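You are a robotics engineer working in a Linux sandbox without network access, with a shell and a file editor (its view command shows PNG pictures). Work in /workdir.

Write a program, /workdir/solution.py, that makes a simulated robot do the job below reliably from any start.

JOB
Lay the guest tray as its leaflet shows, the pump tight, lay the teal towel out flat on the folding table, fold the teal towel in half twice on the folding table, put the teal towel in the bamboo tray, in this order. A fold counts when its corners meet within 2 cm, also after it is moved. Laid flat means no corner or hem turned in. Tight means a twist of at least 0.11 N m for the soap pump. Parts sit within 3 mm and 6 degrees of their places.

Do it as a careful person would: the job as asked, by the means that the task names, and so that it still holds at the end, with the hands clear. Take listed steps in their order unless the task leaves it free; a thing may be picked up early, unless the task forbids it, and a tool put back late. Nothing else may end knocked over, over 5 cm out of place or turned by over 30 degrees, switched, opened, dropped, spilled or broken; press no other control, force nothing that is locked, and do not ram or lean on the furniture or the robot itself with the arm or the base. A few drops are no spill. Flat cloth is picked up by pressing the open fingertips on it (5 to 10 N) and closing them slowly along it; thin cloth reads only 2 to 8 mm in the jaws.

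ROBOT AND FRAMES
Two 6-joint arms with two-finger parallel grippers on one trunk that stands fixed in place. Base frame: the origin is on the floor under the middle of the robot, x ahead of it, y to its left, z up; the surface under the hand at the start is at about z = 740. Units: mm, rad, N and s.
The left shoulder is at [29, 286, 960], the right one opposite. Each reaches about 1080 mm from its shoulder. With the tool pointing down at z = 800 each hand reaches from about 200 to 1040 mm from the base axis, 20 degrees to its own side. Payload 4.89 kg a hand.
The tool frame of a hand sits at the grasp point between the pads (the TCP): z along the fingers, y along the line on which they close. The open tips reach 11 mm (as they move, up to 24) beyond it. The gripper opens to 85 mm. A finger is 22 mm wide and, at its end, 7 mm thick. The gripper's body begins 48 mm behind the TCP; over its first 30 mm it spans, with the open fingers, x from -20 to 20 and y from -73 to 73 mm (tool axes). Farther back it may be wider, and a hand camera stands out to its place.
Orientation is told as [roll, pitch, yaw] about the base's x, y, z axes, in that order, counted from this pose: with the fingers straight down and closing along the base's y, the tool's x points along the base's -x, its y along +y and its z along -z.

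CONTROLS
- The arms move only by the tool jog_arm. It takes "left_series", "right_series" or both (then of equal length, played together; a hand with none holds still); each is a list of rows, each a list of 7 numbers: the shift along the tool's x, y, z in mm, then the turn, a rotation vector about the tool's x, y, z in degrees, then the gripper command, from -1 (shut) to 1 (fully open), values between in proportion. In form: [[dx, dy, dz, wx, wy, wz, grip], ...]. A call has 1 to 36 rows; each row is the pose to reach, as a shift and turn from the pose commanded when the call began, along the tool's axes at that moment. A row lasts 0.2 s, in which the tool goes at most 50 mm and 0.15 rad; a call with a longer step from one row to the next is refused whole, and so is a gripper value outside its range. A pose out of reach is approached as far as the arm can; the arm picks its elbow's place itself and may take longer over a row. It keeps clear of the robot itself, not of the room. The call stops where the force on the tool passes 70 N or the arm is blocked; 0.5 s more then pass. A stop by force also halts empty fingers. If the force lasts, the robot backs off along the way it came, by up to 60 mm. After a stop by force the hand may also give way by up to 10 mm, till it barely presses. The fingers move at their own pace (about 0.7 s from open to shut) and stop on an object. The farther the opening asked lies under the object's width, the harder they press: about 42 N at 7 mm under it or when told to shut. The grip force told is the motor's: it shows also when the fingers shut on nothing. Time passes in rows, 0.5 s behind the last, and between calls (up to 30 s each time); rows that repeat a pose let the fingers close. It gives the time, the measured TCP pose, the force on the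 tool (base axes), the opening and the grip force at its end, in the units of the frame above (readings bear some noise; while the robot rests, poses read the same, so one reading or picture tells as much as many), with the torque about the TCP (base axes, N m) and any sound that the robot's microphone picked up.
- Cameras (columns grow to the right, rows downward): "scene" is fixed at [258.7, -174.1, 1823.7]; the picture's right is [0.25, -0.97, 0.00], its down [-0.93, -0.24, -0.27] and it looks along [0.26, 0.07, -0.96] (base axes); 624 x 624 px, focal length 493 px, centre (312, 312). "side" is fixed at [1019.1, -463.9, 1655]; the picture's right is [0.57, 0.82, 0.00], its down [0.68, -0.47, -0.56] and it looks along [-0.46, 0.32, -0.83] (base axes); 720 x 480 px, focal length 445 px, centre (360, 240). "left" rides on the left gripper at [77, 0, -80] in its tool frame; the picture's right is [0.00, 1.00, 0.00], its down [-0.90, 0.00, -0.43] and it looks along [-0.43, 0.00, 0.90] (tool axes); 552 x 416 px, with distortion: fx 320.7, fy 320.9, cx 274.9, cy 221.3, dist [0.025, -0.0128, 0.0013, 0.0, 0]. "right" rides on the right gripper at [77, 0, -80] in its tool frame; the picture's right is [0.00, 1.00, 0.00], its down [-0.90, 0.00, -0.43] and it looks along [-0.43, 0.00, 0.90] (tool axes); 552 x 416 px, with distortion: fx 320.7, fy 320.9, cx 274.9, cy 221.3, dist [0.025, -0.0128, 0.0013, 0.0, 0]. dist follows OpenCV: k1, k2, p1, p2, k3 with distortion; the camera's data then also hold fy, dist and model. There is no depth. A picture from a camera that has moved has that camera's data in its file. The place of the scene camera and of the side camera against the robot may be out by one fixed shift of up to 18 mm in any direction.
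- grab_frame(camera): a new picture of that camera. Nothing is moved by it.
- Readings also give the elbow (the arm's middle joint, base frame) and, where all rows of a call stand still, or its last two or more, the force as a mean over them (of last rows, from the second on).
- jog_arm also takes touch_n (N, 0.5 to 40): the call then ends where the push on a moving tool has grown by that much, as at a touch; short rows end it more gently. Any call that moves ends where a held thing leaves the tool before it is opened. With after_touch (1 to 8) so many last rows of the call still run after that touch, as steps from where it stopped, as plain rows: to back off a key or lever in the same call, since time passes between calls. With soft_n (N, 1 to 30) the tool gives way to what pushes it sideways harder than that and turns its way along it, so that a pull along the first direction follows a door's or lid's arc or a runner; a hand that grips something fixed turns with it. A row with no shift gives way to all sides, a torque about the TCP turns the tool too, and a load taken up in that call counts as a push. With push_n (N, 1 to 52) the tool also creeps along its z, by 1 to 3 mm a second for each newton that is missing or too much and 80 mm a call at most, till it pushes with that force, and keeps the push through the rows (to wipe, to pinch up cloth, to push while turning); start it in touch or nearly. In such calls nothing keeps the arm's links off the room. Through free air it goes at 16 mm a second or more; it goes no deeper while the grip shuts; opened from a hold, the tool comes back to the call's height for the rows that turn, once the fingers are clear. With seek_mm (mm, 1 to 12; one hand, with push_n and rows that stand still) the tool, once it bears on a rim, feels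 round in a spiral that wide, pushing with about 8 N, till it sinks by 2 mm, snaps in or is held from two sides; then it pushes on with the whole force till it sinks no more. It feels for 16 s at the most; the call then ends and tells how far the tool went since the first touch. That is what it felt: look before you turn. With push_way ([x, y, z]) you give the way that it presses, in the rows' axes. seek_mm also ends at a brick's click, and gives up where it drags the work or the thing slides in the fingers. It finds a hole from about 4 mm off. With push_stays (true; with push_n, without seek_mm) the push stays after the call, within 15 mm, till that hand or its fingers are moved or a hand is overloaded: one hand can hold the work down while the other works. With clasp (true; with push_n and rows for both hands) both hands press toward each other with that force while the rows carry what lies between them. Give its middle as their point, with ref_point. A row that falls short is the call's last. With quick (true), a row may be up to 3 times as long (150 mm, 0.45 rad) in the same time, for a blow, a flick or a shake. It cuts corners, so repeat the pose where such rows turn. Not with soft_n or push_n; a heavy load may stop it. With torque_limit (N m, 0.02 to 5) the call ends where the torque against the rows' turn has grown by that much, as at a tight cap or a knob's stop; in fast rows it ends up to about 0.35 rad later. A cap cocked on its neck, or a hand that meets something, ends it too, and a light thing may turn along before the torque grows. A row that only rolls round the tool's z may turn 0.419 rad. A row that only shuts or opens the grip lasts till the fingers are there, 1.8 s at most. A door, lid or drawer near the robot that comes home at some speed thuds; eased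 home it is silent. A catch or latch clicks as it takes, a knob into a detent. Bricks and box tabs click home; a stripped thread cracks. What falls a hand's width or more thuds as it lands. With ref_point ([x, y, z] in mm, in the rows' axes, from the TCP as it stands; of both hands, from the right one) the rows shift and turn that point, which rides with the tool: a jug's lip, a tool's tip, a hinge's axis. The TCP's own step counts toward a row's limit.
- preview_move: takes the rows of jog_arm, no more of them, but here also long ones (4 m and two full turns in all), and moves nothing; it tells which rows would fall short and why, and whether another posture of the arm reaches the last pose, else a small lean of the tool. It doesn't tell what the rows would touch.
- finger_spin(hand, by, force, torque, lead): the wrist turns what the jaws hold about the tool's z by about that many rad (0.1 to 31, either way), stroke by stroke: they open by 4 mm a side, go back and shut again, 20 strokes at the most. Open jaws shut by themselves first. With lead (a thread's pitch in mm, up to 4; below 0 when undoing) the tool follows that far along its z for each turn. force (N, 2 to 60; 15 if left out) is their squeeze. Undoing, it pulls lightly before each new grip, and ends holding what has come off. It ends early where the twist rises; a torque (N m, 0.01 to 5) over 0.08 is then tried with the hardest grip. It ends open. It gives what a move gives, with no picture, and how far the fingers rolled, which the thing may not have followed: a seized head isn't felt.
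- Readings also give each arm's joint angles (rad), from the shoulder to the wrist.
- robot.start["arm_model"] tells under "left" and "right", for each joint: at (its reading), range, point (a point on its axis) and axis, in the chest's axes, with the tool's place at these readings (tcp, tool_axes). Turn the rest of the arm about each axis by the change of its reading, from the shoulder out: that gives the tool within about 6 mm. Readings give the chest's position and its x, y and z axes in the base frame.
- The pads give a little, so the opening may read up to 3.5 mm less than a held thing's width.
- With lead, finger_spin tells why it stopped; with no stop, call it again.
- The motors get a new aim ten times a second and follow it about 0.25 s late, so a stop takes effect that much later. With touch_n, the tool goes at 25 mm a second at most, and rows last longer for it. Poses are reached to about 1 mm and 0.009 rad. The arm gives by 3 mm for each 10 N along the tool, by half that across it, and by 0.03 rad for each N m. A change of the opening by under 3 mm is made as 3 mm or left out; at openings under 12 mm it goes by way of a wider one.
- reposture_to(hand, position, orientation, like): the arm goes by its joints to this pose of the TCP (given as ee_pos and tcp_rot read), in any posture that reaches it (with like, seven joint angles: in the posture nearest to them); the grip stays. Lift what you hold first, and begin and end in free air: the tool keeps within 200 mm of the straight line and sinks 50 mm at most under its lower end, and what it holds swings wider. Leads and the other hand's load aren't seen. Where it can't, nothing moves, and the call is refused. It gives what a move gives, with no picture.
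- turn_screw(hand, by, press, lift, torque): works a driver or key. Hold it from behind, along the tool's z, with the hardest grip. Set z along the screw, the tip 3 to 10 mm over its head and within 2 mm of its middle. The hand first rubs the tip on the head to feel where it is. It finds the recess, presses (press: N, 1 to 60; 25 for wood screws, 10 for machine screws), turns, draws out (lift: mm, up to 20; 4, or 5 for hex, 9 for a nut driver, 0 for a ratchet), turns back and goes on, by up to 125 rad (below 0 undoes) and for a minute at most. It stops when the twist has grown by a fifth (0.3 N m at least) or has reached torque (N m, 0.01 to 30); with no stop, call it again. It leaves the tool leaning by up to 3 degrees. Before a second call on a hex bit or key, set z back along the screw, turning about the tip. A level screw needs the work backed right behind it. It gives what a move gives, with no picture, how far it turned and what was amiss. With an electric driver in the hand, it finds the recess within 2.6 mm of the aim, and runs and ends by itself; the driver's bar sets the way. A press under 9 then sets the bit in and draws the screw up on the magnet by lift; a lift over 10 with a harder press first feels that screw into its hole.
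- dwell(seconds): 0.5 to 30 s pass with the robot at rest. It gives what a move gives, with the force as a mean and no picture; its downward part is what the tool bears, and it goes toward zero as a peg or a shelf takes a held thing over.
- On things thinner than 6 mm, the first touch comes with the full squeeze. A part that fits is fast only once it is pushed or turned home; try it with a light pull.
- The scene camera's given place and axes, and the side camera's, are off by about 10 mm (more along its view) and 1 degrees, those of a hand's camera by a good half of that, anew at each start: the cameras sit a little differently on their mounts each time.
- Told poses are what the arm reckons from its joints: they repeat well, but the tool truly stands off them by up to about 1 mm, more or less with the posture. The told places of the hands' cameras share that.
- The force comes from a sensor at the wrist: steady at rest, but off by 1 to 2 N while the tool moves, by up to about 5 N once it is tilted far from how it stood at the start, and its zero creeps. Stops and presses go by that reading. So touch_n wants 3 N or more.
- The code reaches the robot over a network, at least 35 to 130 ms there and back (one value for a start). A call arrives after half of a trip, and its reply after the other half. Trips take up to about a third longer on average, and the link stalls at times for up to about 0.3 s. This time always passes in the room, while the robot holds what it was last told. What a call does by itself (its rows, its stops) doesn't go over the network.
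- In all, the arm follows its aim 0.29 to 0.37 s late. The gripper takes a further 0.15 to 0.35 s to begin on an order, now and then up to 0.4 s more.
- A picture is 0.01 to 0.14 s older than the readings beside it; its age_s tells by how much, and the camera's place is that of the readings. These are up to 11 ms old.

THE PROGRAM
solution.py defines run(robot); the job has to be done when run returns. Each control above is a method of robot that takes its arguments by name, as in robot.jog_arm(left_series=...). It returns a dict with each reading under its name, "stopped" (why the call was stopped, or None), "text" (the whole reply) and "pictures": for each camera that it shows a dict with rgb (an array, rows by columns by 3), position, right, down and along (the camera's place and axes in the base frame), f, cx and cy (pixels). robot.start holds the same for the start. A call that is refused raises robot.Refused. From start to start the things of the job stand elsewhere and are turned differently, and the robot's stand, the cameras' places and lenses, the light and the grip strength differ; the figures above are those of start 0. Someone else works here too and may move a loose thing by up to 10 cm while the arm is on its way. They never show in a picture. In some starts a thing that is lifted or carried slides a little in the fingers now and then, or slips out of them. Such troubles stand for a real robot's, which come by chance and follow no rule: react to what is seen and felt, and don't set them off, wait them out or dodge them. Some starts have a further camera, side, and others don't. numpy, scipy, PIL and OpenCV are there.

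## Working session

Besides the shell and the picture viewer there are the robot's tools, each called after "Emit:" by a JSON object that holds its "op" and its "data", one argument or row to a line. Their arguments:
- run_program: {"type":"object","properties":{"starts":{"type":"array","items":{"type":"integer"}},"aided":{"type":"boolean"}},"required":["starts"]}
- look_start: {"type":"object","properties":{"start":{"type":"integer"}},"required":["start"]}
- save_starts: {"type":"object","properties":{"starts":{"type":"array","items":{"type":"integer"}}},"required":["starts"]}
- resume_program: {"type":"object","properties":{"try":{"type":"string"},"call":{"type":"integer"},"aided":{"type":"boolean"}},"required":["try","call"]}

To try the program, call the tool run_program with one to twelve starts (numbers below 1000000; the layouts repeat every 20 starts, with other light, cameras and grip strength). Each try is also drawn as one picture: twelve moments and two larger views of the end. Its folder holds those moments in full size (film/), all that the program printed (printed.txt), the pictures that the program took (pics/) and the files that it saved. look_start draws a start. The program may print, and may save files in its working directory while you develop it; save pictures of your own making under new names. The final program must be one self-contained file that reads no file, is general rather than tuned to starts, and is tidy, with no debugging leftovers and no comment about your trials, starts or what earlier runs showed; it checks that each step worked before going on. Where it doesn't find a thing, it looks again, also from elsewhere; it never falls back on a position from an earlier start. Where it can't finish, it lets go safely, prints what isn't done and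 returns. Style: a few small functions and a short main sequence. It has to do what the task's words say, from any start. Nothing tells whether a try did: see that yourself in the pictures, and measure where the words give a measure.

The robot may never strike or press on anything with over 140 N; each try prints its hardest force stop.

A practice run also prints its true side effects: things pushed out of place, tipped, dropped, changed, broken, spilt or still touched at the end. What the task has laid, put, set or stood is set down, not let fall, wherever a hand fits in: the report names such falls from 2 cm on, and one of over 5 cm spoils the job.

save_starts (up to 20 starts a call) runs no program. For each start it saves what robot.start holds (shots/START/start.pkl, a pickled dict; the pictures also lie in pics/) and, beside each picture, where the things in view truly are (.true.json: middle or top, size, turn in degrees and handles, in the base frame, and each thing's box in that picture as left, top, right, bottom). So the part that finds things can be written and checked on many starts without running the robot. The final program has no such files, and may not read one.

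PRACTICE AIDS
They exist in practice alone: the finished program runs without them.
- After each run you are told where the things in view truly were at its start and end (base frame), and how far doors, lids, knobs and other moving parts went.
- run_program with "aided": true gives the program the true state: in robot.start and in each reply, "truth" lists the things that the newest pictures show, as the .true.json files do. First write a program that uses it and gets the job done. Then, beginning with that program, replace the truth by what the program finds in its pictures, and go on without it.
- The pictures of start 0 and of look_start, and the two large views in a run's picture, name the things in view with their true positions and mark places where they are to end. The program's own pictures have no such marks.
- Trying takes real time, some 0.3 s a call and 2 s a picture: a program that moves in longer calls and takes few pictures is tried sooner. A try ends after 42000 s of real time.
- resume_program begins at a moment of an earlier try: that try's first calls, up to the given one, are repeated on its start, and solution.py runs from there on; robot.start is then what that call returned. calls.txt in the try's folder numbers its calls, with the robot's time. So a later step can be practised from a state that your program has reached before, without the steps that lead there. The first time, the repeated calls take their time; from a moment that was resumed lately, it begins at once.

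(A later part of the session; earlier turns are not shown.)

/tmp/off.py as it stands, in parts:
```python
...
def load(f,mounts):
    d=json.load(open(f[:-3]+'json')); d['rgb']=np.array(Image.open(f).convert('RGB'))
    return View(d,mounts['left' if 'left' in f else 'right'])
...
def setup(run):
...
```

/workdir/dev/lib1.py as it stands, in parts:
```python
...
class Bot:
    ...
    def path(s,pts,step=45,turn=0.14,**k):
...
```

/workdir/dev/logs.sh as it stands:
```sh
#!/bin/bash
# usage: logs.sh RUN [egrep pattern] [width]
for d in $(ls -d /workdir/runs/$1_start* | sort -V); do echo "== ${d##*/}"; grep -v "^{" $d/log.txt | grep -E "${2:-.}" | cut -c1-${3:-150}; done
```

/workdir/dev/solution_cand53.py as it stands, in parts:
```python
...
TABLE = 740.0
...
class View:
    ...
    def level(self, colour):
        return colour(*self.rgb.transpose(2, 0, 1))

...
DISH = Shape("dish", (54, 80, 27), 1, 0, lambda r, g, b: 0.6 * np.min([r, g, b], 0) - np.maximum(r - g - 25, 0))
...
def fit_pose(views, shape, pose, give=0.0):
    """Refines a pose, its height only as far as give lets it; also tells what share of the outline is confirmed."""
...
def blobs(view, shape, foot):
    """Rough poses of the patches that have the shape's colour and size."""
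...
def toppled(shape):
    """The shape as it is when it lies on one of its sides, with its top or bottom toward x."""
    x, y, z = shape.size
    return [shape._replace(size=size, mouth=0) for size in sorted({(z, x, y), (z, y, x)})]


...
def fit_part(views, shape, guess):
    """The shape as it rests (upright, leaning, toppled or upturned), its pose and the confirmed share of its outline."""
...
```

```bash
cd /workdir; cp dev/solution_cand53.py solution.py; dev/logs.sh 053 "." 190 | cut -c1-190 | head -120
```

```text
== 053_start1203
  25.5 calibration right 1.0 [0.92, 0.03, 5.4, -6.59, -9.22, 0.11] 1
  44.4 calibration left 0.78 [-5.81, -0.34, -8.06, 15.31, 2.84, -0.09] 3
  44.4 done finding
  58.6 tray [552.34, -538.1, 740.0, -0.23] 1.0
  65.3 locate bottle right (44, 44, 73) [583.35, 250.64, 746.4, 0.04, -0.05, 0.02] 0.86
  65.3 located right bottle (44, 44, 73) [583.35, 250.64, 746.4, 0.04, -0.05, 0.02]
  85.8 aside right False bottle [486.0, -260.0]
  92.7 locate bottle right (44, 44, 73) [486.73, -261.73, 741.26, 0.04] 0.87
  92.7 located right bottle (44, 44, 73) [486.73, -261.73, 741.26, 0.04]
 119.4 inserted bottle [0.32, -0.42, 4.7]
 130.9 tray [552.31, -538.16, 740.0, -0.23] 0.92
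 136.8 seated bottle [0.59, 0.1, 1.83, 0.68] 0.72
 136.8 done bottle
 150.3 standing [574.29, 183.61, 754.0] [-0.93, -0.37, 0.0] 0.36
 150.3 lying [610.01, 93.82, 752.7] [-0.95, 0.29, 0.11] 0.9
 176.0 close [608.03, 95.22, 755.92] [-0.96, 0.27, 0.0] 0.97
 195.4 lying grip 58 True 4.96
 201.9 lying grip 30 False 14.92
 215.4 aside left False pump [486.0, -260.0]
 233.4 standing [443.43, -259.65, 754.0] [1.0, -0.02, -0.0] 0.27
 233.4 lying [516.73, -266.2, 748.72] [-0.94, 0.16, 0.3] 0.92
 261.9 close [515.04, -264.7, 755.95] [-0.99, 0.17, -0.01] 0.96
 281.3 lying grip 58 False 14.31
 285.2 trouble mount_pump Trouble('stopped in row 5 (left hand): the held thing left the tool; the commanded pose is now the measured one') 
 311.8 standing [471.89, -118.54, 754.0] [-0.95, -0.31, 0.0] 0.23
 311.8 lying [470.31, -86.2, 749.1] [-0.52, -0.79, 0.32] 0.87
 332.9 close [469.39, -88.24, 755.75] [-0.59, -0.8, -0.01] 0.82
 346.4 lying grip 58 False 14.14
 364.1 handed [0.3, 2.1, 0.9] [-1.5, 1.4, -1.6]
 379.6 drop 0 0 False [-0.39, -0.11, 40.0]
 379.6 held spout -21.72
 388.4 tap [0, 3] 4.6
 391.0 tap [0.0, 0.0] 4.8
 397.8 tap [-0.52, 0.24] 4.9
 404.7 tap [0.09, -0.49] 4.8
 407.2 tap [0.74, 0.48] 4.9
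 410.2 tap [-1.38, -0.12] 0.8
 410.2 dropped
       pump [0.0, 1.0] yaw -3.0 tilt 0 [777.0, 871.0] bottle [674.0, -505.0, 789.0] [0.9, -0.4]
 412.8 stroke 57.41 [0.51, -1.01, -0.6] 0.02 False
       pump [0.0, -0.0] yaw -59.0 tilt 1 [777.0, 871.0] bottle [674.0, -505.0, 789.0] [0.7, -0.7]
 429.8 stroke 231.93 [-0.09, -0.01, -2.4] 0.03 False
       pump [-0.0, -0.0] yaw 126.0 tilt 0 [775.0, 869.0] bottle [674.0, -505.0, 789.0] [0.1, 0.3]
 447.0 stroke 411.84 [-0.19, 0.09, -2.5] 0.03 False
       pump [0.0, 0.0] yaw -54.0 tilt 0 [774.0, 868.0] bottle [674.0, -505.0, 789.0] [0.0, 0.4]
 464.2 stroke 591.92 [0.01, 0.29, -2.2] 0.03 False
       pump [-0.0, -0.0] yaw 126.0 tilt 0 [772.0, 866.0] bottle [674.0, -505.0, 789.0] [0.2, 0.6]
 480.7 torque 61.65 -0.07 stopped in row 19 (right hand): the torque grew by the amount asked; the commanded pose is now the m
 482.0 twist 58.96 0.06 0.01
 483.2 twist 56.26 0.19 0.01
 483.2 stroke 715.51 [-0.29, 0.09, -1.2] 0.19 True
       pump [-1.0, -1.0] yaw 3.0 tilt 0 [771.0, 865.0] bottle [674.0, -504.0, 789.0] [-0.1, -0.6]
 492.4 tray [552.31, -538.42, 740.0, -0.23] 0.93
 504.2 on bottle [-0.0, 1.36, 27.0] 4.18 0.52
 504.2 spout 0.15
 504.2 done pump
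 511.2 locate dish right (54, 80, 27) [495.09, 211.21, 744.97, 0.03] 1.0
 511.2 located right dish (54, 80, 27) [495.09, 211.21, 744.97, 0.03]
 528.6 trouble upturn Trouble('stopped in row 24 (right hand): the held thing left the tool; the commanded pose is now the measured one') 
 547.1 locate dish right (54, 80, 27) [493.61, -127.45, 741.24, 0.96] 0.99
 547.1 located right dish (54, 80, 27) [493.61, -127.45, 741.24, 0.96]
 577.1 aside right True dish [526.0, -288.0]
 591.1 locate dish right (54, 80, 27) [524.52, -268.92, 741.19, 0.07] 1.0
 591.1 located right dish (54, 80, 27) [524.52, -268.92, 741.19, 0.07]
 627.3 aside right True dish [450.0, -156.0]
 633.0 UPTURNED
 633.0 done upset dish
   truth soap dish [457.0, -177.0, 767.0] yaw -71.0 tilt 90 [740.0, 794.0]
 642.8 tray [552.32, -538.4, 740.0, -0.23] 0.93
 648.9 locate dish right (27, 80, 54) [458.22, -176.86, 740.26, -1.24, -0.01, 0.02] 0.85
 648.9 located right dish (27, 80, 54) [458.22, -176.86, 740.26, -1.24, -0.01, 0.02]
 692.2 aside right True dish [530.0, -292.0]
 699.0 locate dish right (54, 80, 27) [531.11, -316.52, 741.26, -1.48] 1.0
 699.0 located right dish (54, 80, 27) [531.11, -316.52, 741.26, -1.48]
 724.1 inserted dish [0.36, 0.15, 1.5]
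 735.7 tray [552.42, -539.12, 740.0, -0.23] 0.94
 741.6 seated dish [-0.54, -0.13, 1.47, -0.13] 1.0
 741.6 done dish
 747.9 tray [552.67, -539.02, 740.0, -0.23] 0.93
 754.7 locate soap right (38, 64, 22) [417.89, 208.79, 745.6, 0.03] 1.0
 754.7 located right soap (38, 64, 22) [417.89, 208.79, 745.6, 0.03]
 781.8 inserted soap [0.58, 0.47, 1.7]
 793.3 tray [552.6, -539.22, 740.0, -0.23] 0.93
 799.2 seated soap [-0.16, 0.64, -1.79, -0.68] 0.84
 799.2 done soap
 802.0 END []
== 053_start1206
  25.5 calibration right 1.0 [4.24, -0.92, 6.33, 1.04, 8.39, 0.09] 1
  45.4 calibration left 0.81 [9.3, 0.07, 7.63, 10.9, 1.08, 0.06] 3
  45.4 done finding
  60.3 tray [458.94, -281.62, 740.0, 0.41] 1.0
  70.3 locate bottle left (44, 44, 73) [470.8, 371.64, 744.09, 0.02] 0.93
  70.3 located left bottle (44, 44, 73) [470.8, 371.64, 744.09, 0.02]
  99.0 inserted bottle [-0.55, 0.1, -0.2]
 113.9 tray [458.95, -281.84, 740.0, 0.41] 0.92
 121.1 seated bottle [0.6, 0.37, 1.76, -0.05] 0.76
 121.1 done bottle
 136.0 standing [471.33, 302.52, 754.0] [-1.0, -0.02, 0.0] 0.6
 148.1 close [469.55, 301.55, 754.0] [-1.0, 0.05, 0.0] 0.55
 173.2 drop 0 0 False [-0.67, 0.45, 40.0]
 173.2 held spout -4.28
 180.2 tap [0, 3] 4.0
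 182.8 tap [0.0, 0.0] 3.8
 188.2 tap [-0.52, 0.24] 4.1
 191.7 tap [0.09, -0.49] 3.9
 194.8 tap [0.74, 0.48] 0.2
 194.8 dropped
       pump [0.0, 1.0] yaw -5.0 tilt 0 [777.0, 871.0] bottle [537.0, -182.0, 789.0] [-1.4, -0.1]
 198.8 stroke 105.65 [-1.07, 0.65, -1.7] 0.03 False
       pump [0.0, -0.0] yaw -111.0 tilt 0 [776.0, 870.0] bottle [537.0, -182.0, 789.0] [-1.0, 0.2]
 214.9 stroke 285.85 [0.03, -0.15, -1.4] 0.04 False
       pump [-0.0, -1.0] yaw 69.0 tilt 1 [775.0, 869.0] bottle [538.0, -183.0, 789.0] [-0.9, 0.4]
 235.5 stroke 466.56 [-0.47, -0.15, -1.8] 0.03 False
       pump [0.0, -0.0] yaw -111.0 tilt 0 [773.0, 867.0] bottle [537.0, -182.0, 789.0] [-0.4, -0.6]
 251.5 stroke 646.64 [0.23, -0.25, -1.7] 0.02 False
       pump [0.0, -1.0] yaw 71.0 tilt 0 [772.0, 866.0] bottle [538.0, -182.0, 789.0] [-0.7, -0.7]
 269.5 torque 109.38 -0.03 stopped in row 12 (left hand): the torque grew by the amount asked; the commanded pose is now the me
 270.8 twist 106.74 0.07 0.0
 272.1 twist 103.88 0.15 0.0
```

View /workdir/runs/053_start1209/film.png

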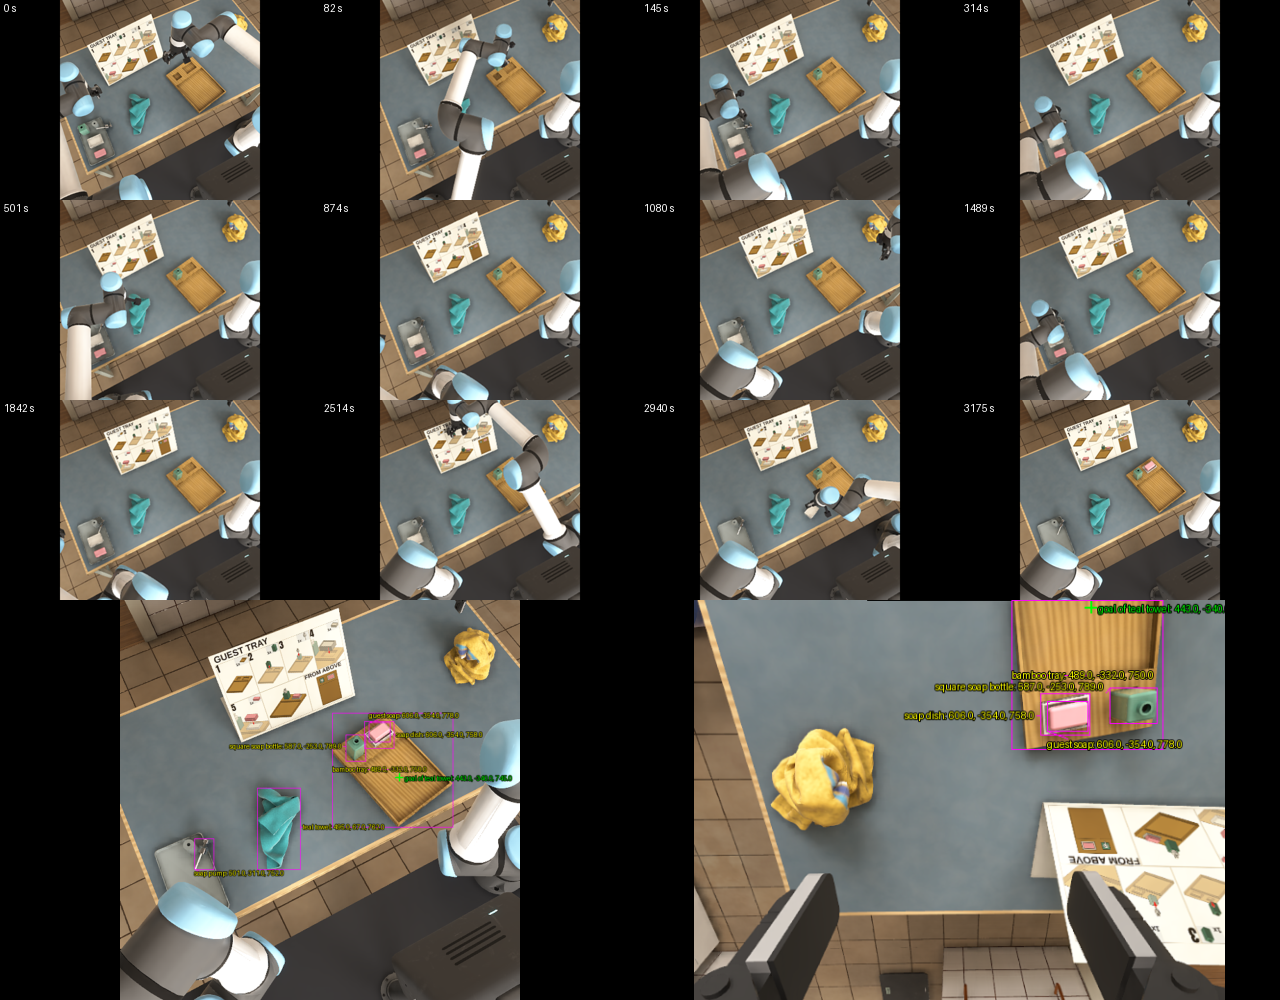

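```bash
cd /workdir; grep -v "^{" runs/053_start1209/log.txt | cut -c1-150 | sed -n 1,60p; echo ....; grep -v "^{" runs/053_start1209/log.txt | grep -A30 "FAILED" | cut -c1-170; echo ==== 1212; grep -v "^{" runs/053_start1212/log.txt | grep -A30 "done pump" | cut -c1-190; echo ==== 1206;  grep -v "^{" runs/053_start1206/log.txt | grep -A30 "done pump" | cut -c1-190
```

```text
  23.2 calibration right 1.0 [-0.35, 1.56, 2.64, 0.3, 16.29, 0.03] 1
  42.8 calibration left 0.79 [3.23, -0.93, 1.38, 7.83, 4.82, -0.09] 3
  42.8 done finding
  57.2 tray [488.76, -332.36, 740.0, 0.19] 0.99
  66.8 locate bottle left (44, 44, 73) [525.02, 401.57, 742.93, 1.53] 0.92
  66.8 located left bottle (44, 44, 73) [525.02, 401.57, 742.93, 1.53]
  87.7 inserted bottle [0.5, -0.13, -0.7]
 102.6 tray [488.46, -332.52, 740.0, 0.19] 0.9
 109.5 seated bottle [0.7, -0.43, 0.99, -0.08] 0.87
 109.5 done bottle
 124.1 standing [505.98, 335.34, 754.0] [-0.98, -0.21, 0.0] 0.31
 124.1 lying [491.32, 337.25, 793.72] [-0.09, -0.87, -0.49] 0.86
 147.1 close [491.07, 337.05, 792.5] [-0.1, -0.87, -0.48] 0.92
 167.6 lying grip 58 True 13.56
 172.5   ! heard: thud
 172.5 trouble mount_pump Trouble('stopped in row 7 (left hand): the held thing left the tool; the commanded pose is now the measured one') 
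 197.8 standing [527.83, 104.17, 754.0] [-0.21, -0.98, 0.0] 0.28
 197.8 lying [470.47, 345.73, 745.46] [0.51, -0.69, 0.52] 0.82
 214.1 close [467.51, 347.97, 753.66] [0.62, -0.75, 0.23] 0.64
 226.2 lying grip 58 True -37.54
 230.6 lying grip 30 True -38.92
 236.1 lying grip 10 True -15.02
 240.6 lying grip 58 True -37.74
 245.0 lying grip 30 True -39.22
 250.5 lying grip 10 True -15.12
 250.5 trouble mount_pump Trouble('the fingers find no room round the pump') 
 274.2 standing [506.73, 331.27, 754.0] [-0.17, -0.98, 0.0] 0.35
 274.2 lying [472.91, 341.42, 741.36] [0.47, -0.58, 0.66] 0.73
 289.1 close [465.95, 348.92, 748.11] [0.59, -0.72, 0.36] 0.6
 300.5 lying grip 58 True -36.25
 306.2 lying grip 30 True -6.98
 312.0 lying grip 10 True -19.24
 316.5 lying grip 58 True -35.85
 322.2 lying grip 30 True -6.78
 328.0 lying grip 10 True -19.34
 328.0 trouble mount_pump Trouble('the fingers find no room round the pump') 
 351.7 standing [507.37, 330.68, 754.0] [-0.99, -0.16, 0.0] 0.34
 351.7 lying [473.78, 341.12, 741.05] [0.47, -0.58, 0.67] 0.72
 367.2 close [467.63, 345.95, 747.66] [0.62, -0.7, 0.36] 0.59
 379.2 lying grip 58 True -36.59
 384.9 lying grip 30 True -8.42
 390.7 lying grip 10 True -19.55
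 395.1 lying grip 58 True -36.39
 400.8 lying grip 30 True -7.02
 406.6 lying grip 10 True -19.85
 406.6 trouble mount_pump Trouble('the fingers find no room round the pump') 
 431.6 standing [512.5, 331.23, 754.0] [-0.98, -0.19, 0.0] 0.34
 431.6 lying [476.33, 340.26, 741.01] [0.46, -0.58, 0.67] 0.67
 447.3 close [470.02, 345.32, 742.87] [0.59, -0.67, 0.45] 0.53
 465.7 standing [506.38, 349.09, 754.0] [-1.0, 0.05, 0.0] 0.3
 465.7 lying [478.26, 339.05, 764.63] [0.63, -0.76, -0.17] 0.69
 481.9 close [469.53, 345.96, 743.42] [0.6, -0.67, 0.44] 0.55
 500.7 standing [521.59, 81.02, 754.0] [-0.47, -0.88, 0.0] 0.29
 500.7 lying [478.06, 343.03, 741.05] [0.31, -0.69, 0.65] 0.81
 516.8 close [470.14, 345.28, 747.6] [0.63, -0.7, 0.32] 0.55
 535.5 standing [665.09, 519.39, 754.0] [-0.91, 0.41, 0.0] 0.22
 535.5 lying [500.42, 292.67, 744.32] [-0.33, 0.88, 0.33] 0.17
 552.0 standing [795.88, 155.44, 754.0] [0.9, 0.44, 0.0] 0.42
 564.1 close [793.53, 147.89, 754.0] [0.66, -0.75, -0.0] 0.17
 564.1 lying [735.55, 165.67, 746.79] [0.02, -0.99, 0.17] 0.57
....
2891.7 FAILED pump
2901.0 locate dish right (54, 80, 27) [446.28, 368.51, 743.33, -0.03] 1.0
2901.0 located right dish (54, 80, 27) [446.28, 368.51, 743.33, -0.03]
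2926.5 aside right True dish [402.0, -124.0]
2942.6 locate dish right (54, 80, 27) [395.88, -108.38, 740.64, 0.4] 1.0
2942.6 located right dish (54, 80, 27) [395.88, -108.38, 740.64, 0.4]
2983.2 aside right True dish [418.0, 224.0]
2989.7 UPTURNED
2989.7 done upset dish
   truth soap dish [438.0, 216.0, 767.0] yaw 157.0 tilt 90 [740.0, 794.0]
2999.6 tray [488.51, -332.4, 740.0, 0.19] 0.9
3007.3 locate dish right (27, 80, 54) [438.6, 214.74, 740.17, -0.4, -0.01, 0.01] 1.0
3007.3 located right dish (27, 80, 54) [438.6, 214.74, 740.17, -0.4, -0.01, 0.01]
3058.0 aside right True dish [402.0, -124.0]
3064.5 locate dish right (54, 80, 27) [408.09, -139.4, 740.37, -1.18] 1.0
3064.5 located right dish (54, 80, 27) [408.09, -139.4, 740.37, -1.18]
3091.8 inserted dish [0.19, 0.18, 13.9]
3095.6 sought [0.39, -0.42, 0.9] stopped in row 3 (right hand): it sank and bears again, or is held from two sides; the commanded pose is now the measured one
3107.1 tray [489.41, -333.33, 740.0, 0.19] 0.91
3114.0 seated dish [-0.12, -0.86, 0.69, 0.13] 1.0
3114.0 done dish
3120.2 tray [489.25, -333.63, 740.0, 0.19] 0.9
3125.0   ! right hand out of reach, approached as far as the arm can: row 19 (row 19: the arm would meet the other arm; short by 6.0 mm and 0.0 rad)
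3127.0 locate soap right (38, 64, 22) [367.98, 372.08, 744.87, -0.04] 1.0
3127.0 located right soap (38, 64, 22) [367.98, 372.08, 744.87, -0.04]
3153.7 inserted soap [-0.08, -0.5, 2.9]
3165.2 tray [489.2, -333.46, 740.0, 0.18] 0.91
3172.1 seated soap [-0.21, -0.14, -0.1, 0.42] 0.83
3172.1 done soap
3175.2 END []
==== 1212
 285.0 done pump
 294.7 locate dish left (54, 80, 27) [533.98, 365.91, 744.03, 0.06] 1.0
 294.7 located left dish (54, 80, 27) [533.98, 365.91, 744.03, 0.06]
 321.6 aside left True dish [538.0, -80.0]
 335.6 locate dish right (54, 80, 27) [523.62, -92.38, 741.26, -0.83] 0.99
 335.6 located right dish (54, 80, 27) [523.62, -92.38, 741.26, -0.83]
 361.8 trouble upturn Trouble('stopped in row 4 (right hand): the held thing left the tool; the commanded pose is now the measured one') 
 380.7 locate dish right (54, 80, 27) [529.65, -95.3, 741.19, -1.01] 1.0
 380.7 located right dish (54, 80, 27) [529.65, -95.3, 741.19, -1.01]
 408.1 aside right True dish [478.0, 196.0]
 423.4 locate dish right (54, 80, 27) [460.88, 206.14, 741.2, 1.06] 0.99
 423.4 located right dish (54, 80, 27) [460.88, 206.14, 741.2, 1.06]
 427.6   ! right hand out of reach, approached as far as the arm can: row 15 (row 15: joint 3 at its end (1 is at the shoulder); short by 3.0 mm and 0.052 rad)
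 462.4 aside right True dish [502.0, -112.0]
 468.6 UPTURNED
 468.6 done upset dish
   truth soap dish [511.0, -129.0, 767.0] yaw 116.0 tilt 90 [740.0, 794.0]
 478.8 tray [610.06, -301.09, 740.0, 0.41] 0.93
 486.3 locate dish right (27, 80, 54) [510.51, -129.32, 741.24, -1.12, -0.01, 0.0] 1.0
 486.3 located right dish (27, 80, 54) [510.51, -129.32, 741.24, -1.12, -0.01, 0.0]
 529.0 aside right True dish [478.0, 196.0]
 535.4 locate dish right (27, 80, 54) [489.98, 191.06, 742.05, -0.53, 0.23, -0.03] 0.55
 535.4 located right dish (27, 80, 54) [489.98, 191.06, 742.05, -0.53, 0.23, -0.03]
 573.9   ! heard: thud
 573.9 trouble lay_part Trouble('stopped in row 26 (right hand): the held thing left the tool; the commanded pose is now the measured one') 
 595.5 tray [610.06, -301.38, 740.0, 0.41] 0.93
 602.9 locate dish right (27, 80, 54) [545.13, 360.18, 748.69, -1.42, -0.13, -0.08] 0.13
 640.3 locate dish right (54, 80, 27) [546.4, -397.72, 749.12, -1.1] 0.27
 681.5 locate dish right (54, 80, 27) [728.79, -394.4, 761.71, -1.24] 0.28
 681.5 trouble lay_part Trouble('the dish is not to be seen') 
 702.0 tray [610.01, -301.1, 740.0, 0.41] 0.93
==== 1206
 303.8 done pump
 310.0 locate dish right (54, 80, 27) [386.52, 337.1, 744.62, 0.01] 1.0
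 310.0 located right dish (54, 80, 27) [386.52, 337.1, 744.62, 0.01]
 340.2 aside right True dish [354.0, -104.0]
 356.7 locate dish right (54, 80, 27) [346.75, -87.36, 740.93, 0.45] 1.0
 356.7 located right dish (54, 80, 27) [346.75, -87.36, 740.93, 0.45]
 408.1 aside right True dish [378.0, 212.0]
 413.9 UPTURNED
 413.9 done upset dish
   truth soap dish [393.0, 206.0, 767.0] yaw -21.0 tilt 90 [740.0, 794.0]
 423.9 tray [459.08, -281.88, 740.0, 0.41] 0.93
 431.2 locate dish right (27, 80, 54) [394.1, 205.5, 740.17, -0.37, -0.0, 0.0] 1.0
 431.2 located right dish (27, 80, 54) [394.1, 205.5, 740.17, -0.37, -0.0, 0.0]
 444.9   ! right hand out of reach, approached as far as the arm can: row 30 (row 30: the arm would meet the other arm; short by 7.0 mm and 0.14 rad)
 476.1 aside right True dish [350.0, -96.0]
 482.6 locate dish right (54, 80, 27) [360.91, -114.24, 741.04, -1.08] 1.0
 482.6 located right dish (54, 80, 27) [360.91, -114.24, 741.04, -1.08]
 503.1 inserted dish [-0.15, 0.11, 1.7]
 514.7 tray [459.29, -281.82, 740.0, 0.41] 0.92
 522.0 seated dish [0.03, -0.38, 0.64, 0.38] 0.97
 522.0 done dish
 528.7 tray [459.1, -281.63, 740.0, 0.41] 0.93
 533.2   ! right hand out of reach, approached as far as the arm can: row 18 (row 18: the arm would meet the other arm; short by 15.0 mm and 0.052 rad)
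 535.4 locate soap right (38, 64, 22) [309.59, 337.02, 744.04, 0.01] 1.0
 535.4 located right soap (38, 64, 22) [309.59, 337.02, 744.04, 0.01]
 556.1 inserted soap [0.64, 0.09, 0.2]
 567.6 tray [459.04, -281.8, 740.0, 0.41] 0.93
 574.9 seated soap [0.71, 0.2, 0.16, 0.03] 0.84
 574.9 done soap
 578.2 END []
```

View /workdir/runs/053_start1212/film.png

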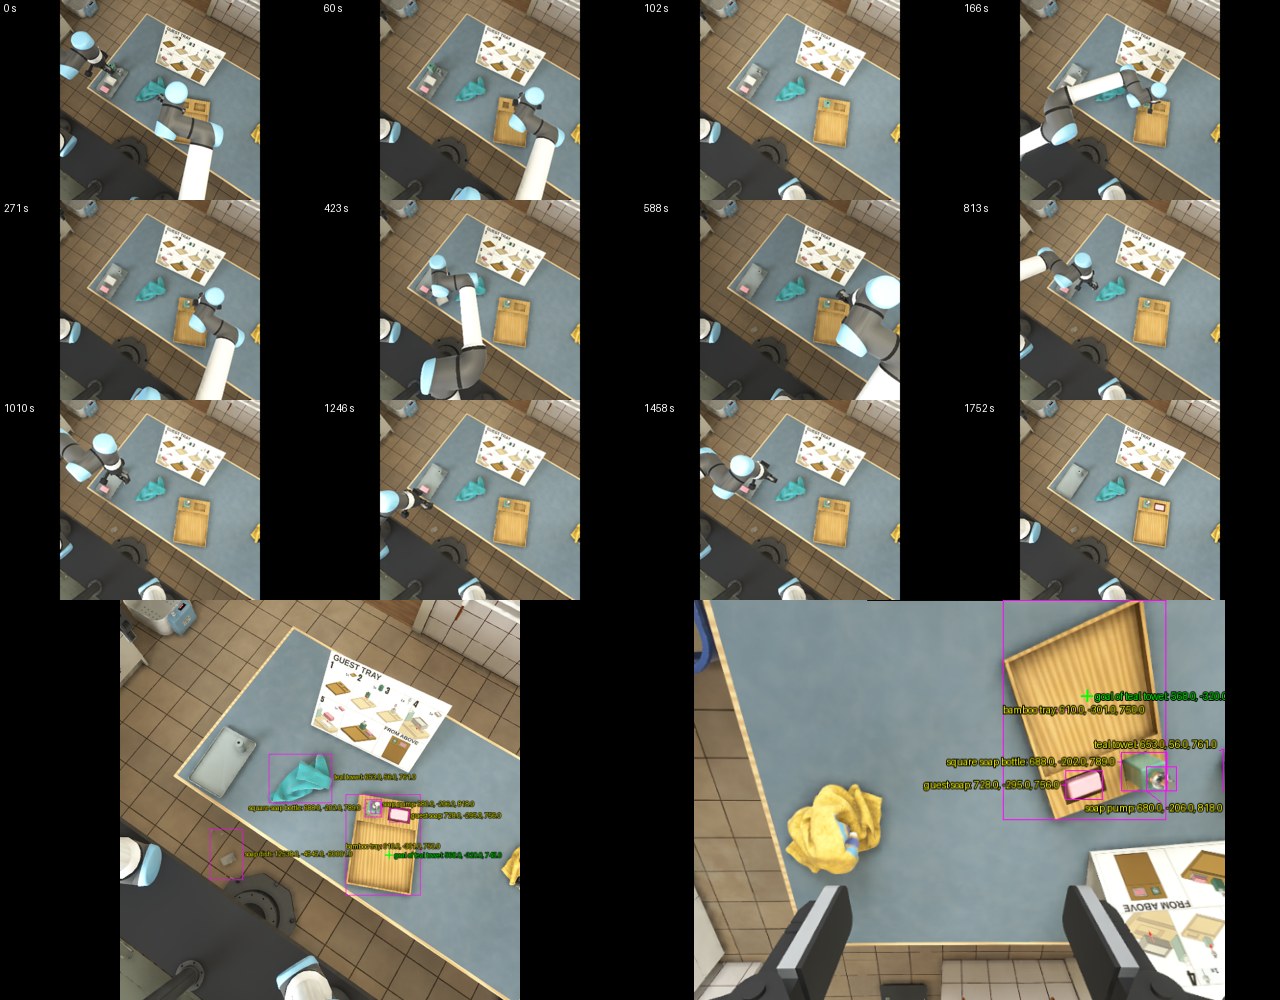

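```bash
cd /workdir; ls runs/053_start1209/pics | grep png | sed -n 30,62p | tr '\n' ' '; grep -n "" runs/053_start1209/calls.txt | sed -n '95,150p' | cut -c1-120; cat dev/montage.py | head -30; cat dev/crop.py
```

```text
086_left.png 088_left.png 092_left.png 1000_left.png 1002_left.png 1004_left.png 1006_left.png 1008_left.png 1010_left.png 1012_left.png 1014_left.png 1016_left.png 1020_left.png 1022_left.png 1024_left.png 1026_left.png 1028_left.png 1030_left.png 1032_left.png 1034_left.png 1036_left.png 1038_left.png 1040_left.png 1042_left.png 1044_left.png 1046_left.png 1048_left.png 1050_left.png 1052_left.png 1055_right.png 1057_right.png 1059_right.png 1061_right.png 95:95 197.9 s grab_frame
96:96 205.6 s jog_arm
97:97 205.6 s grab_frame
98:98 209.9 s jog_arm
99:99 210.0 s grab_frame
100:100 214.1 s jog_arm
101:101 214.2 s grab_frame
102:102 223.8 s jog_arm
103:103 226.2 s jog_arm
104:104 228.1 s jog_arm
105:105 230.6 s jog_arm
106:106 232.5 s jog_arm
107:107 236.1 s jog_arm
108:108 238.3 s jog_arm
109:109 240.6 s jog_arm
110:110 242.5 s jog_arm
111:111 245.0 s jog_arm
112:112 246.9 s jog_arm
113:113 250.5 s jog_arm
114:114 251.9 s jog_arm
115:115 253.2 s jog_arm
116:116 254.1 s jog_arm
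117:117 255.2 s jog_arm
118:118 258.9 s jog_arm
119:119 258.9 s grab_frame
120:120 259.1 s grab_frame
121:121 260.8 s jog_arm
122:122 260.9 s grab_frame
123:123 261.0 s grab_frame
124:124 263.6 s jog_arm
125:125 265.9 s jog_arm
126:126 266.1 s grab_frame
127:127 269.2 s jog_arm
128:128 269.3 s grab_frame
129:129 274.2 s jog_arm
130:130 274.3 s grab_frame
131:131 280.7 s jog_arm
132:132 280.8 s grab_frame
133:133 284.9 s jog_arm
134:134 285.0 s grab_frame
135:135 289.1 s jog_arm
136:136 289.2 s grab_frame
137:137 298.1 s jog_arm
138:138 300.5 s jog_arm
139:139 302.4 s jog_arm
140:140 306.2 s jog_arm
141:141 308.3 s jog_arm
142:142 312.0 s jog_arm
143:143 314.1 s jog_arm
144:144 316.5 s jog_arm
145:145 318.4 s jog_arm
146:146 322.2 s jog_arm
147:147 324.4 s jog_arm
148:148 328.0 s jog_arm
149:149 329.4 s jog_arm
150:150 330.8 s jog_arm
import sys,cv2,numpy as np
def montage(ims,cols,size=None):
    if size: ims=[cv2.resize(i,size,interpolation=cv2.INTER_AREA) for i in ims]
    h=max(i.shape[0] for i in ims); w=max(i.shape[1] for i in ims)
    rows=(len(ims)+cols-1)//cols
    out=np.zeros((rows*h,cols*w,3),np.uint8)
    for k,i in enumerate(ims):
        out[k//cols*h:k//cols*h+i.shape[0],k%cols*w:k%cols*w+i.shape[1]]=i
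    return out
if __name__=='__main__':
    out,cols,scale=sys.argv[1],int(sys.argv[2]),float(sys.argv[3])
    ims=[]
    for f in sys.argv[4:]:
        i=cv2.imread(f); i=cv2.resize(i,None,fx=scale,fy=scale,interpolation=cv2.INTER_AREA if scale<1 else cv2.INTER_CUBIC)
        cv2.putText(i,'/'.join(f.split('/')[-3:]),(3,12),0,0.4,(0,255,255),1); ims.append(i)
    cv2.imwrite(out,montage(ims,cols))
import sys,cv2,numpy as np
from montage import montage
# out cols size  file:x,y,r ...
out,cols,size=sys.argv[1],int(sys.argv[2]),int(sys.argv[3]); ims=[]
for a in sys.argv[4:]:
    f,c=a.split(':'); x,y,r=map(int,c.split(','))
    i=cv2.copyMakeBorder(cv2.imread(f),r,r,r,r,0)[y:y+2*r,x:x+2*r]
    ims.append(cv2.resize(i,(size,size),interpolation=cv2.INTER_CUBIC))
cv2.imwrite(out,montage(ims,cols))
```

```bash
cd /workdir/dev; P=../runs/053_start1209/pics; python3 crop.py ../view/a.png 3 420 $P/097_left.png:276,150,110 $P/099_left.png:276,150,110 $P/101_left.png:276,150,110
```

```text
[ WARN:0@0.011] global loadsave.cpp:275 findDecoder imread_('../runs/053_start1209/pics/097_left.png'): can't open/read file: check file path/integrity
Traceback (most recent call last):
  File "/workdir/dev/crop.py", line 8, in <module>
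    ims.append(cv2.resize(i,(size,size),interpolation=cv2.INTER_CUBIC))
               ~~~~~~~~~~^^^^^^^^^^^^^^^^^^^^^^^^^^^^^^^^^^^^^^^^^^^^^
cv2.error: OpenCV(4.12.0) /io/opencv/modules/imgproc/src/resize.cpp:4208: error: (-215:Assertion failed) !ssize.empty() in function 'resize'
```

View /workdir/view/a.png

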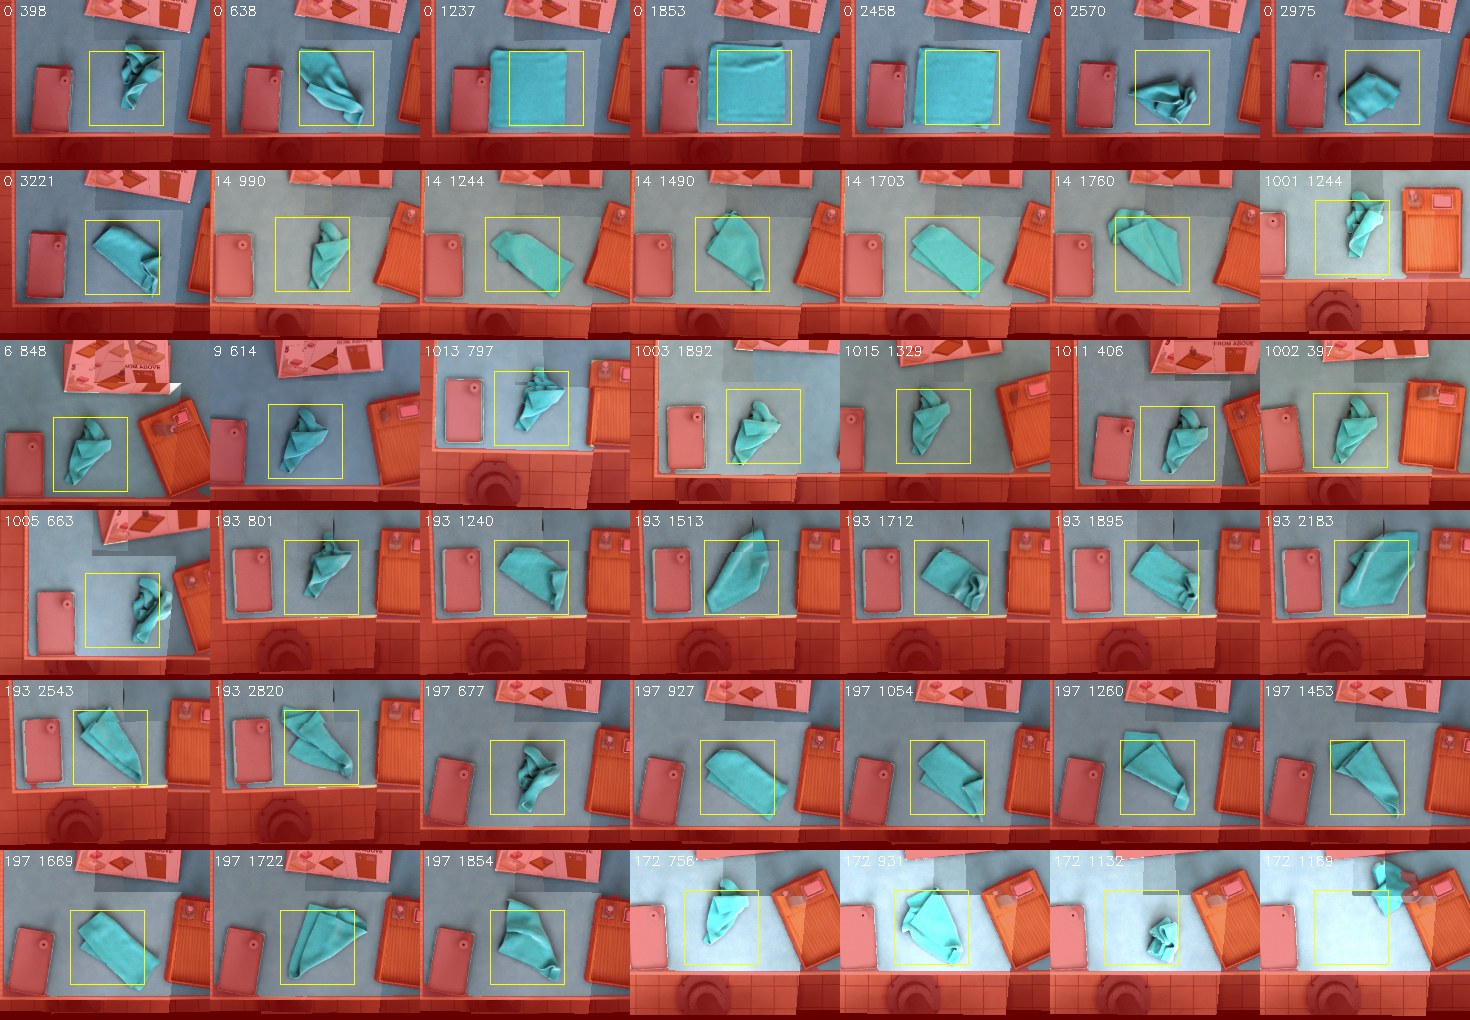

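```bash
cd /workdir/dev; P=../runs/053_start1209/pics; ls $P | grep png | sort -n | awk -F_ '$1>85 && $1<140' | tr '\n' ' '
```

```text
086_left.png 088_left.png 092_left.png 107_left.png 108_right.png 110_left.png 111_right.png 114_left.png 117_left.png 119_left.png 122_left.png 124_left.png 126_left.png 
```

```bash
cd /workdir/dev; P=../runs/053_start1209/pics; python3 crop.py ../view/b.png 3 420 $P/122_left.png:276,150,110 $P/124_left.png:276,150,110 $P/126_left.png:276,150,110
```

```text
(no output)
```

View /workdir/view/b.png

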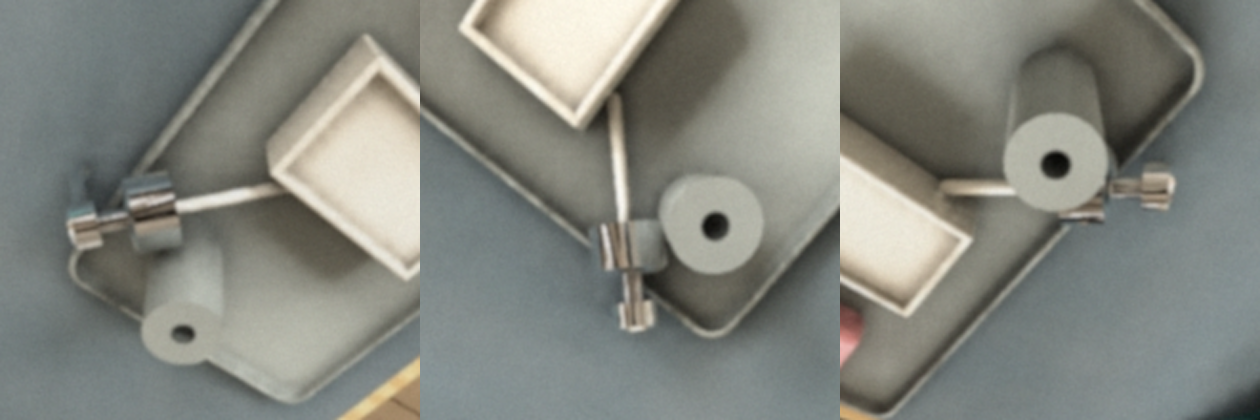

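```bash
cd /workdir/dev; R=../runs/053_start1212; python3 - <<'E'
import json,glob,os
R='/workdir/runs/053_start1212'
fs=sorted(glob.glob(R+'/pics/*.png'),key=lambda f:int(os.path.basename(f).split('_')[0]))
calls=[l.split() for l in open(R+'/calls.txt')]
g=[c for c in calls if c[-1]=='grab_frame']
print(len(fs),len(g))
for c in calls:
    if 480<float(c[1])<576: print(c[0],c[1],c[-1][:4],end=' | ')
print()
print([os.path.basename(f) for f in fs if 250<int(os.path.basename(f).split('_')[0])<345])
E
```

```text
403 399
247 484.0 jog_ | 248 484.1 grab | 249 486.3 jog_ | 250 486.4 grab | 251 492.0 jog_ | 252 492.1 grab | 253 499.3 jog_ | 254 499.5 grab | 255 506.9 jog_ | 256 510.9 jog_ | 257 513.0 jog_ | 258 514.5 jog_ | 259 521.0 jog_ | 260 526.0 jog_ | 261 527.4 jog_ | 262 529.0 jog_ | 263 533.0 jog_ | 264 533.1 grab | 265 535.4 jog_ | 266 535.5 grab | 267 542.3 jog_ | 268 542.5 grab | 269 549.7 jog_ | 270 549.8 grab | 271 557.2 jog_ | 272 561.2 jog_ | 273 562.2 jog_ | 274 563.2 jog_ | 275 564.2 jog_ | 276 566.5 jog_ | 277 568.1 jog_ | 278 573.9 jog_ | 279 574.8 jog_ | 
['252_right.png', '255_right.png', '257_right.png', '259_right.png', '275_left.png', '276_right.png', '278_left.png', '279_right.png', '280_scene.png', '283_right.png', '285_right.png', '287_right.png', '289_right.png', '291_right.png', '294_right.png', '305_right.png', '307_right.png', '309_right.png', '311_right.png', '326_left.png', '327_right.png', '329_left.png', '330_right.png', '334_right.png', '336_right.png', '338_right.png', '340_right.png', '343_left.png']
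```

```bash
cd /workdir/dev; P=../runs/053_start1212/pics; python3 montage.py ../view/b.png 4 0.62 $P/287_right.png $P/289_right.png $P/291_right.png $P/294_right.png $P/305_right.png $P/307_right.png $P/309_right.png $P/311_right.png
```

```text
(no output)
```

View /workdir/view/b.png

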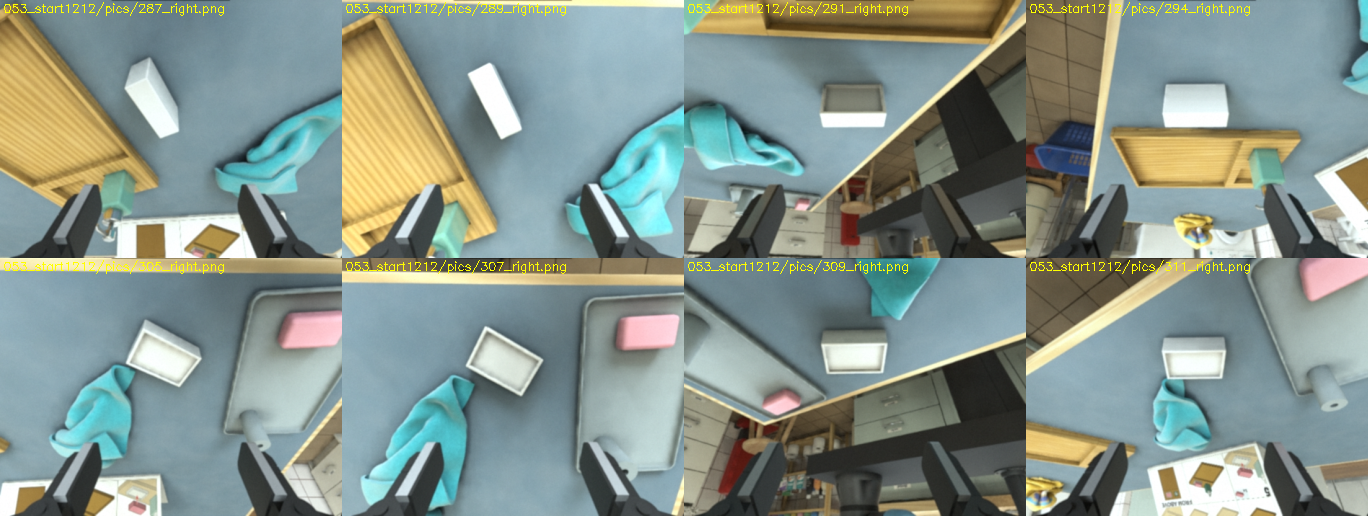

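```bash
cd /workdir/dev; cat /tmp/off.py; cat > /tmp/q1.py <<'E'
exec(open('/tmp/off.py').read())
E
```

```text
import sys, json, glob, os
import numpy as np, cv2
from PIL import Image
src=''.join(open(f).read() for f in sorted(glob.glob('/workdir/src/*.py')))
def note(*a): pass
exec(compile(src,'src','exec'))
def pics(run): return {int(os.path.basename(f)[:3]) if os.path.basename(f)[3]=='_' else int(os.path.basename(f)[:4]):f for f in sorted(glob.glob(f'/workdir/runs/{run}/pics/*.png')) if 'left' in f or 'right' in f}
def load(f,mounts):
    d=json.load(open(f[:-3]+'json')); d['rgb']=np.array(Image.open(f).convert('RGB'))
    return View(d,mounts['left' if 'left' in f else 'right'])
class R: pass
def setup(run):
    P=pics(run); keys=[k for k in sorted(P) if k>0]
    mounts={h:np.zeros(6) for h in HANDS}
    rig=R(); rig.places={}; rig.mount=mounts
    views=[load(P[k],mounts) for k in keys[:4]]
    rig.bare=bare_table(views)
    for shape in (TRAY,BOTTLE,DISH,SOAP):
        rig.places[shape.name]=detect(views,shape,TABLE+4*(shape is not TRAY),off_leaflet(rig))
    for ks,shapes in ((keys[4:9],[TRAY]),(keys[9:14],[BOTTLE,DISH,SOAP])):
        vs=[load(P[k],mounts) for k in ks]
        poses,share=calibrate(vs,[(s,rig.places[s.name]) for s in shapes])
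        rig.places.update({s.name:p for s,p in zip(shapes,poses)})
    return rig,P,keys
```

```bash
cd /workdir/dev; cat > /tmp/q1.py <<'E'
exec(open('/tmp/off.py').read())
np.set_printoptions(precision=2,suppress=True,linewidth=200)
rig,P,keys=setup('053_start1212')
views=[load(P[k],rig.mount) for k in (307,305)]
guess=np.array([478,196,740,-1.12])
print('blobs',blobs(views[0],DISH,TABLE+6), blobs(views[1],DISH,TABLE+6))
for way in [DISH]+toppled(DISH):
  for s in [guess]+blobs(views[0],way,TABLE+6)+[np.array([490,191,741,-0.53])]:
    print(way.size,s,fit_pose(views,way,s,1),fit_pose(views,way,np.r_[s,0,0],1))
print(fit_part(views,DISH,guess))
ims=[]
for v in views:
    l=v.level(DISH.colour); ims.append(np.uint8(np.clip(l*1.6,0,255)))
    print(np.percentile(l,30),l[v.clear].max())
cv2.imwrite('/workdir/view/b.png',np.hstack(ims))
E
python3 /tmp/q1.py
```

```text
blobs [array([498.74, 185.44, 746.  ,  -0.51]), array([531.51, 390.44, 746.  ,  -1.57])] [array([499.12, 185.95, 746.  ,  -0.49]), array([493.28, 188.58, 746.  ,  -0.52])]
(54, 80, 27) [478.   196.   740.    -1.12] (array([484.49, 195.27, 738.7 ,  -1.11]), np.float64(0.1651376146788991)) (array([484.11, 198.44, 740.45,  -0.91,   0.19,   0.37]), np.float64(0.17972350230414746))
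(54, 80, 27) [498.74 185.44 746.    -0.51] (array([502.78, 181.86, 741.12,  -0.51]), np.float64(0.4339622641509434)) (array([499.91, 186.55, 733.49,  -0.47,   0.46,   0.05]), np.float64(0.6368159203980099))
(54, 80, 27) [531.51 390.44 746.    -1.57] (array([531.22, 395.79, 743.24,  -1.51]), np.float64(0.11674347158218126)) (array([528.37, 388.69, 750.2 ,  -1.56,  -0.07,   0.04]), np.float64(0.1085972850678733))
(54, 80, 27) [490.   191.   741.    -0.53] (array([493.26, 187.24, 740.43,  -0.51]), np.float64(0.9162790697674419)) (array([493.41, 187.26, 740.46,  -0.51,  -0.01,   0.01]), np.float64(0.9162790697674419))
(27, 54, 80) [478.   196.   740.    -1.12] (array([482.2 , 192.55, 744.13,  -0.86]), np.float64(0.17989417989417988)) (array([477.58, 190.56, 730.31,  -0.85,  -0.01,  -0.1 ]), np.float64(0.17391304347826086))
(27, 54, 80) [491.43 187.57 746.    -0.55] (array([489.41, 190.14, 746.36,  -0.51]), np.float64(0.3626943005181347)) (array([488.2 , 187.56, 745.21,  -0.52,   0.04,  -0.04]), np.float64(0.5177664974619289))
(27, 54, 80) [522.02 365.44 746.     0.  ] (array([525.67, 361.89, 756.17,   1.16]), np.float64(0.0)) (array([525.99, 361.82, 750.95,   0.57,   0.21,  -0.43]), np.float64(0.005822416302765648))
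(27, 54, 80) [522.02 365.44 746.    -1.57] (array([517.24, 369.92, 746.63,  -1.57]), np.float64(0.06694560669456066)) (array([525.58, 387.36, 737.87,  -1.59,  -0.14,   0.4 ]), np.float64(0.06694560669456066))
(27, 54, 80) [488.61 188.13 746.     1.07] (array([494.1 , 188.57, 740.43,   1.07]), np.float64(0.18579234972677597)) (array([497.19, 183.3 , 730.14,   1.03,   0.11,  -0.1 ]), np.float64(0.24444444444444444))
(27, 54, 80) [490.   191.   741.    -0.53] (array([489.38, 190.15, 746.41,  -0.51]), np.float64(0.35233160621761656)) (array([488.21, 187.57, 745.24,  -0.52,   0.04,  -0.04]), np.float64(0.5177664974619289))
(27, 80, 54) [478.   196.   740.    -1.12] (array([482.73, 194.58, 736.45,  -0.99]), np.float64(0.18229166666666666)) (array([481.96, 196.55, 727.74,  -1.04,   0.16,  -0.03]), np.float64(0.2193877551020408))
(27, 80, 54) [526.67 377.71 746.    -1.57] (array([522.08, 395.55, 728.94,  -1.78]), np.float64(0.1035007610350076)) (array([508.76, 394.37, 753.58,  -1.35,   0.49,  -0.34]), np.float64(0.14521452145214522))
(27, 80, 54) [494.82 185.4  746.    -0.5 ] (array([504.8 , 180.82, 713.69,  -0.51]), np.float64(0.5248618784530387)) (array([489.98, 191.06, 742.05,  -0.53,   0.23,  -0.03]), np.float64(0.5707317073170731))
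(27, 80, 54) [490.   191.   741.    -0.53] (array([494.91, 188.7 , 731.26,  -0.51]), np.float64(0.453125)) (array([490.34, 190.53, 744.28,  -0.53,   0.04,  -0.04]), np.float64(0.5510204081632653))
(Shape(name='dish', size=(27, 80, 54), radius=1, mouth=0, colour=<function <lambda> at 0x7f74fed54040>), array([489.98, 191.06, 742.05,  -0.53,   0.23,  -0.03]), np.float64(0.5473752842304903))
64.27266 149.84122
67.89727 153.0
```

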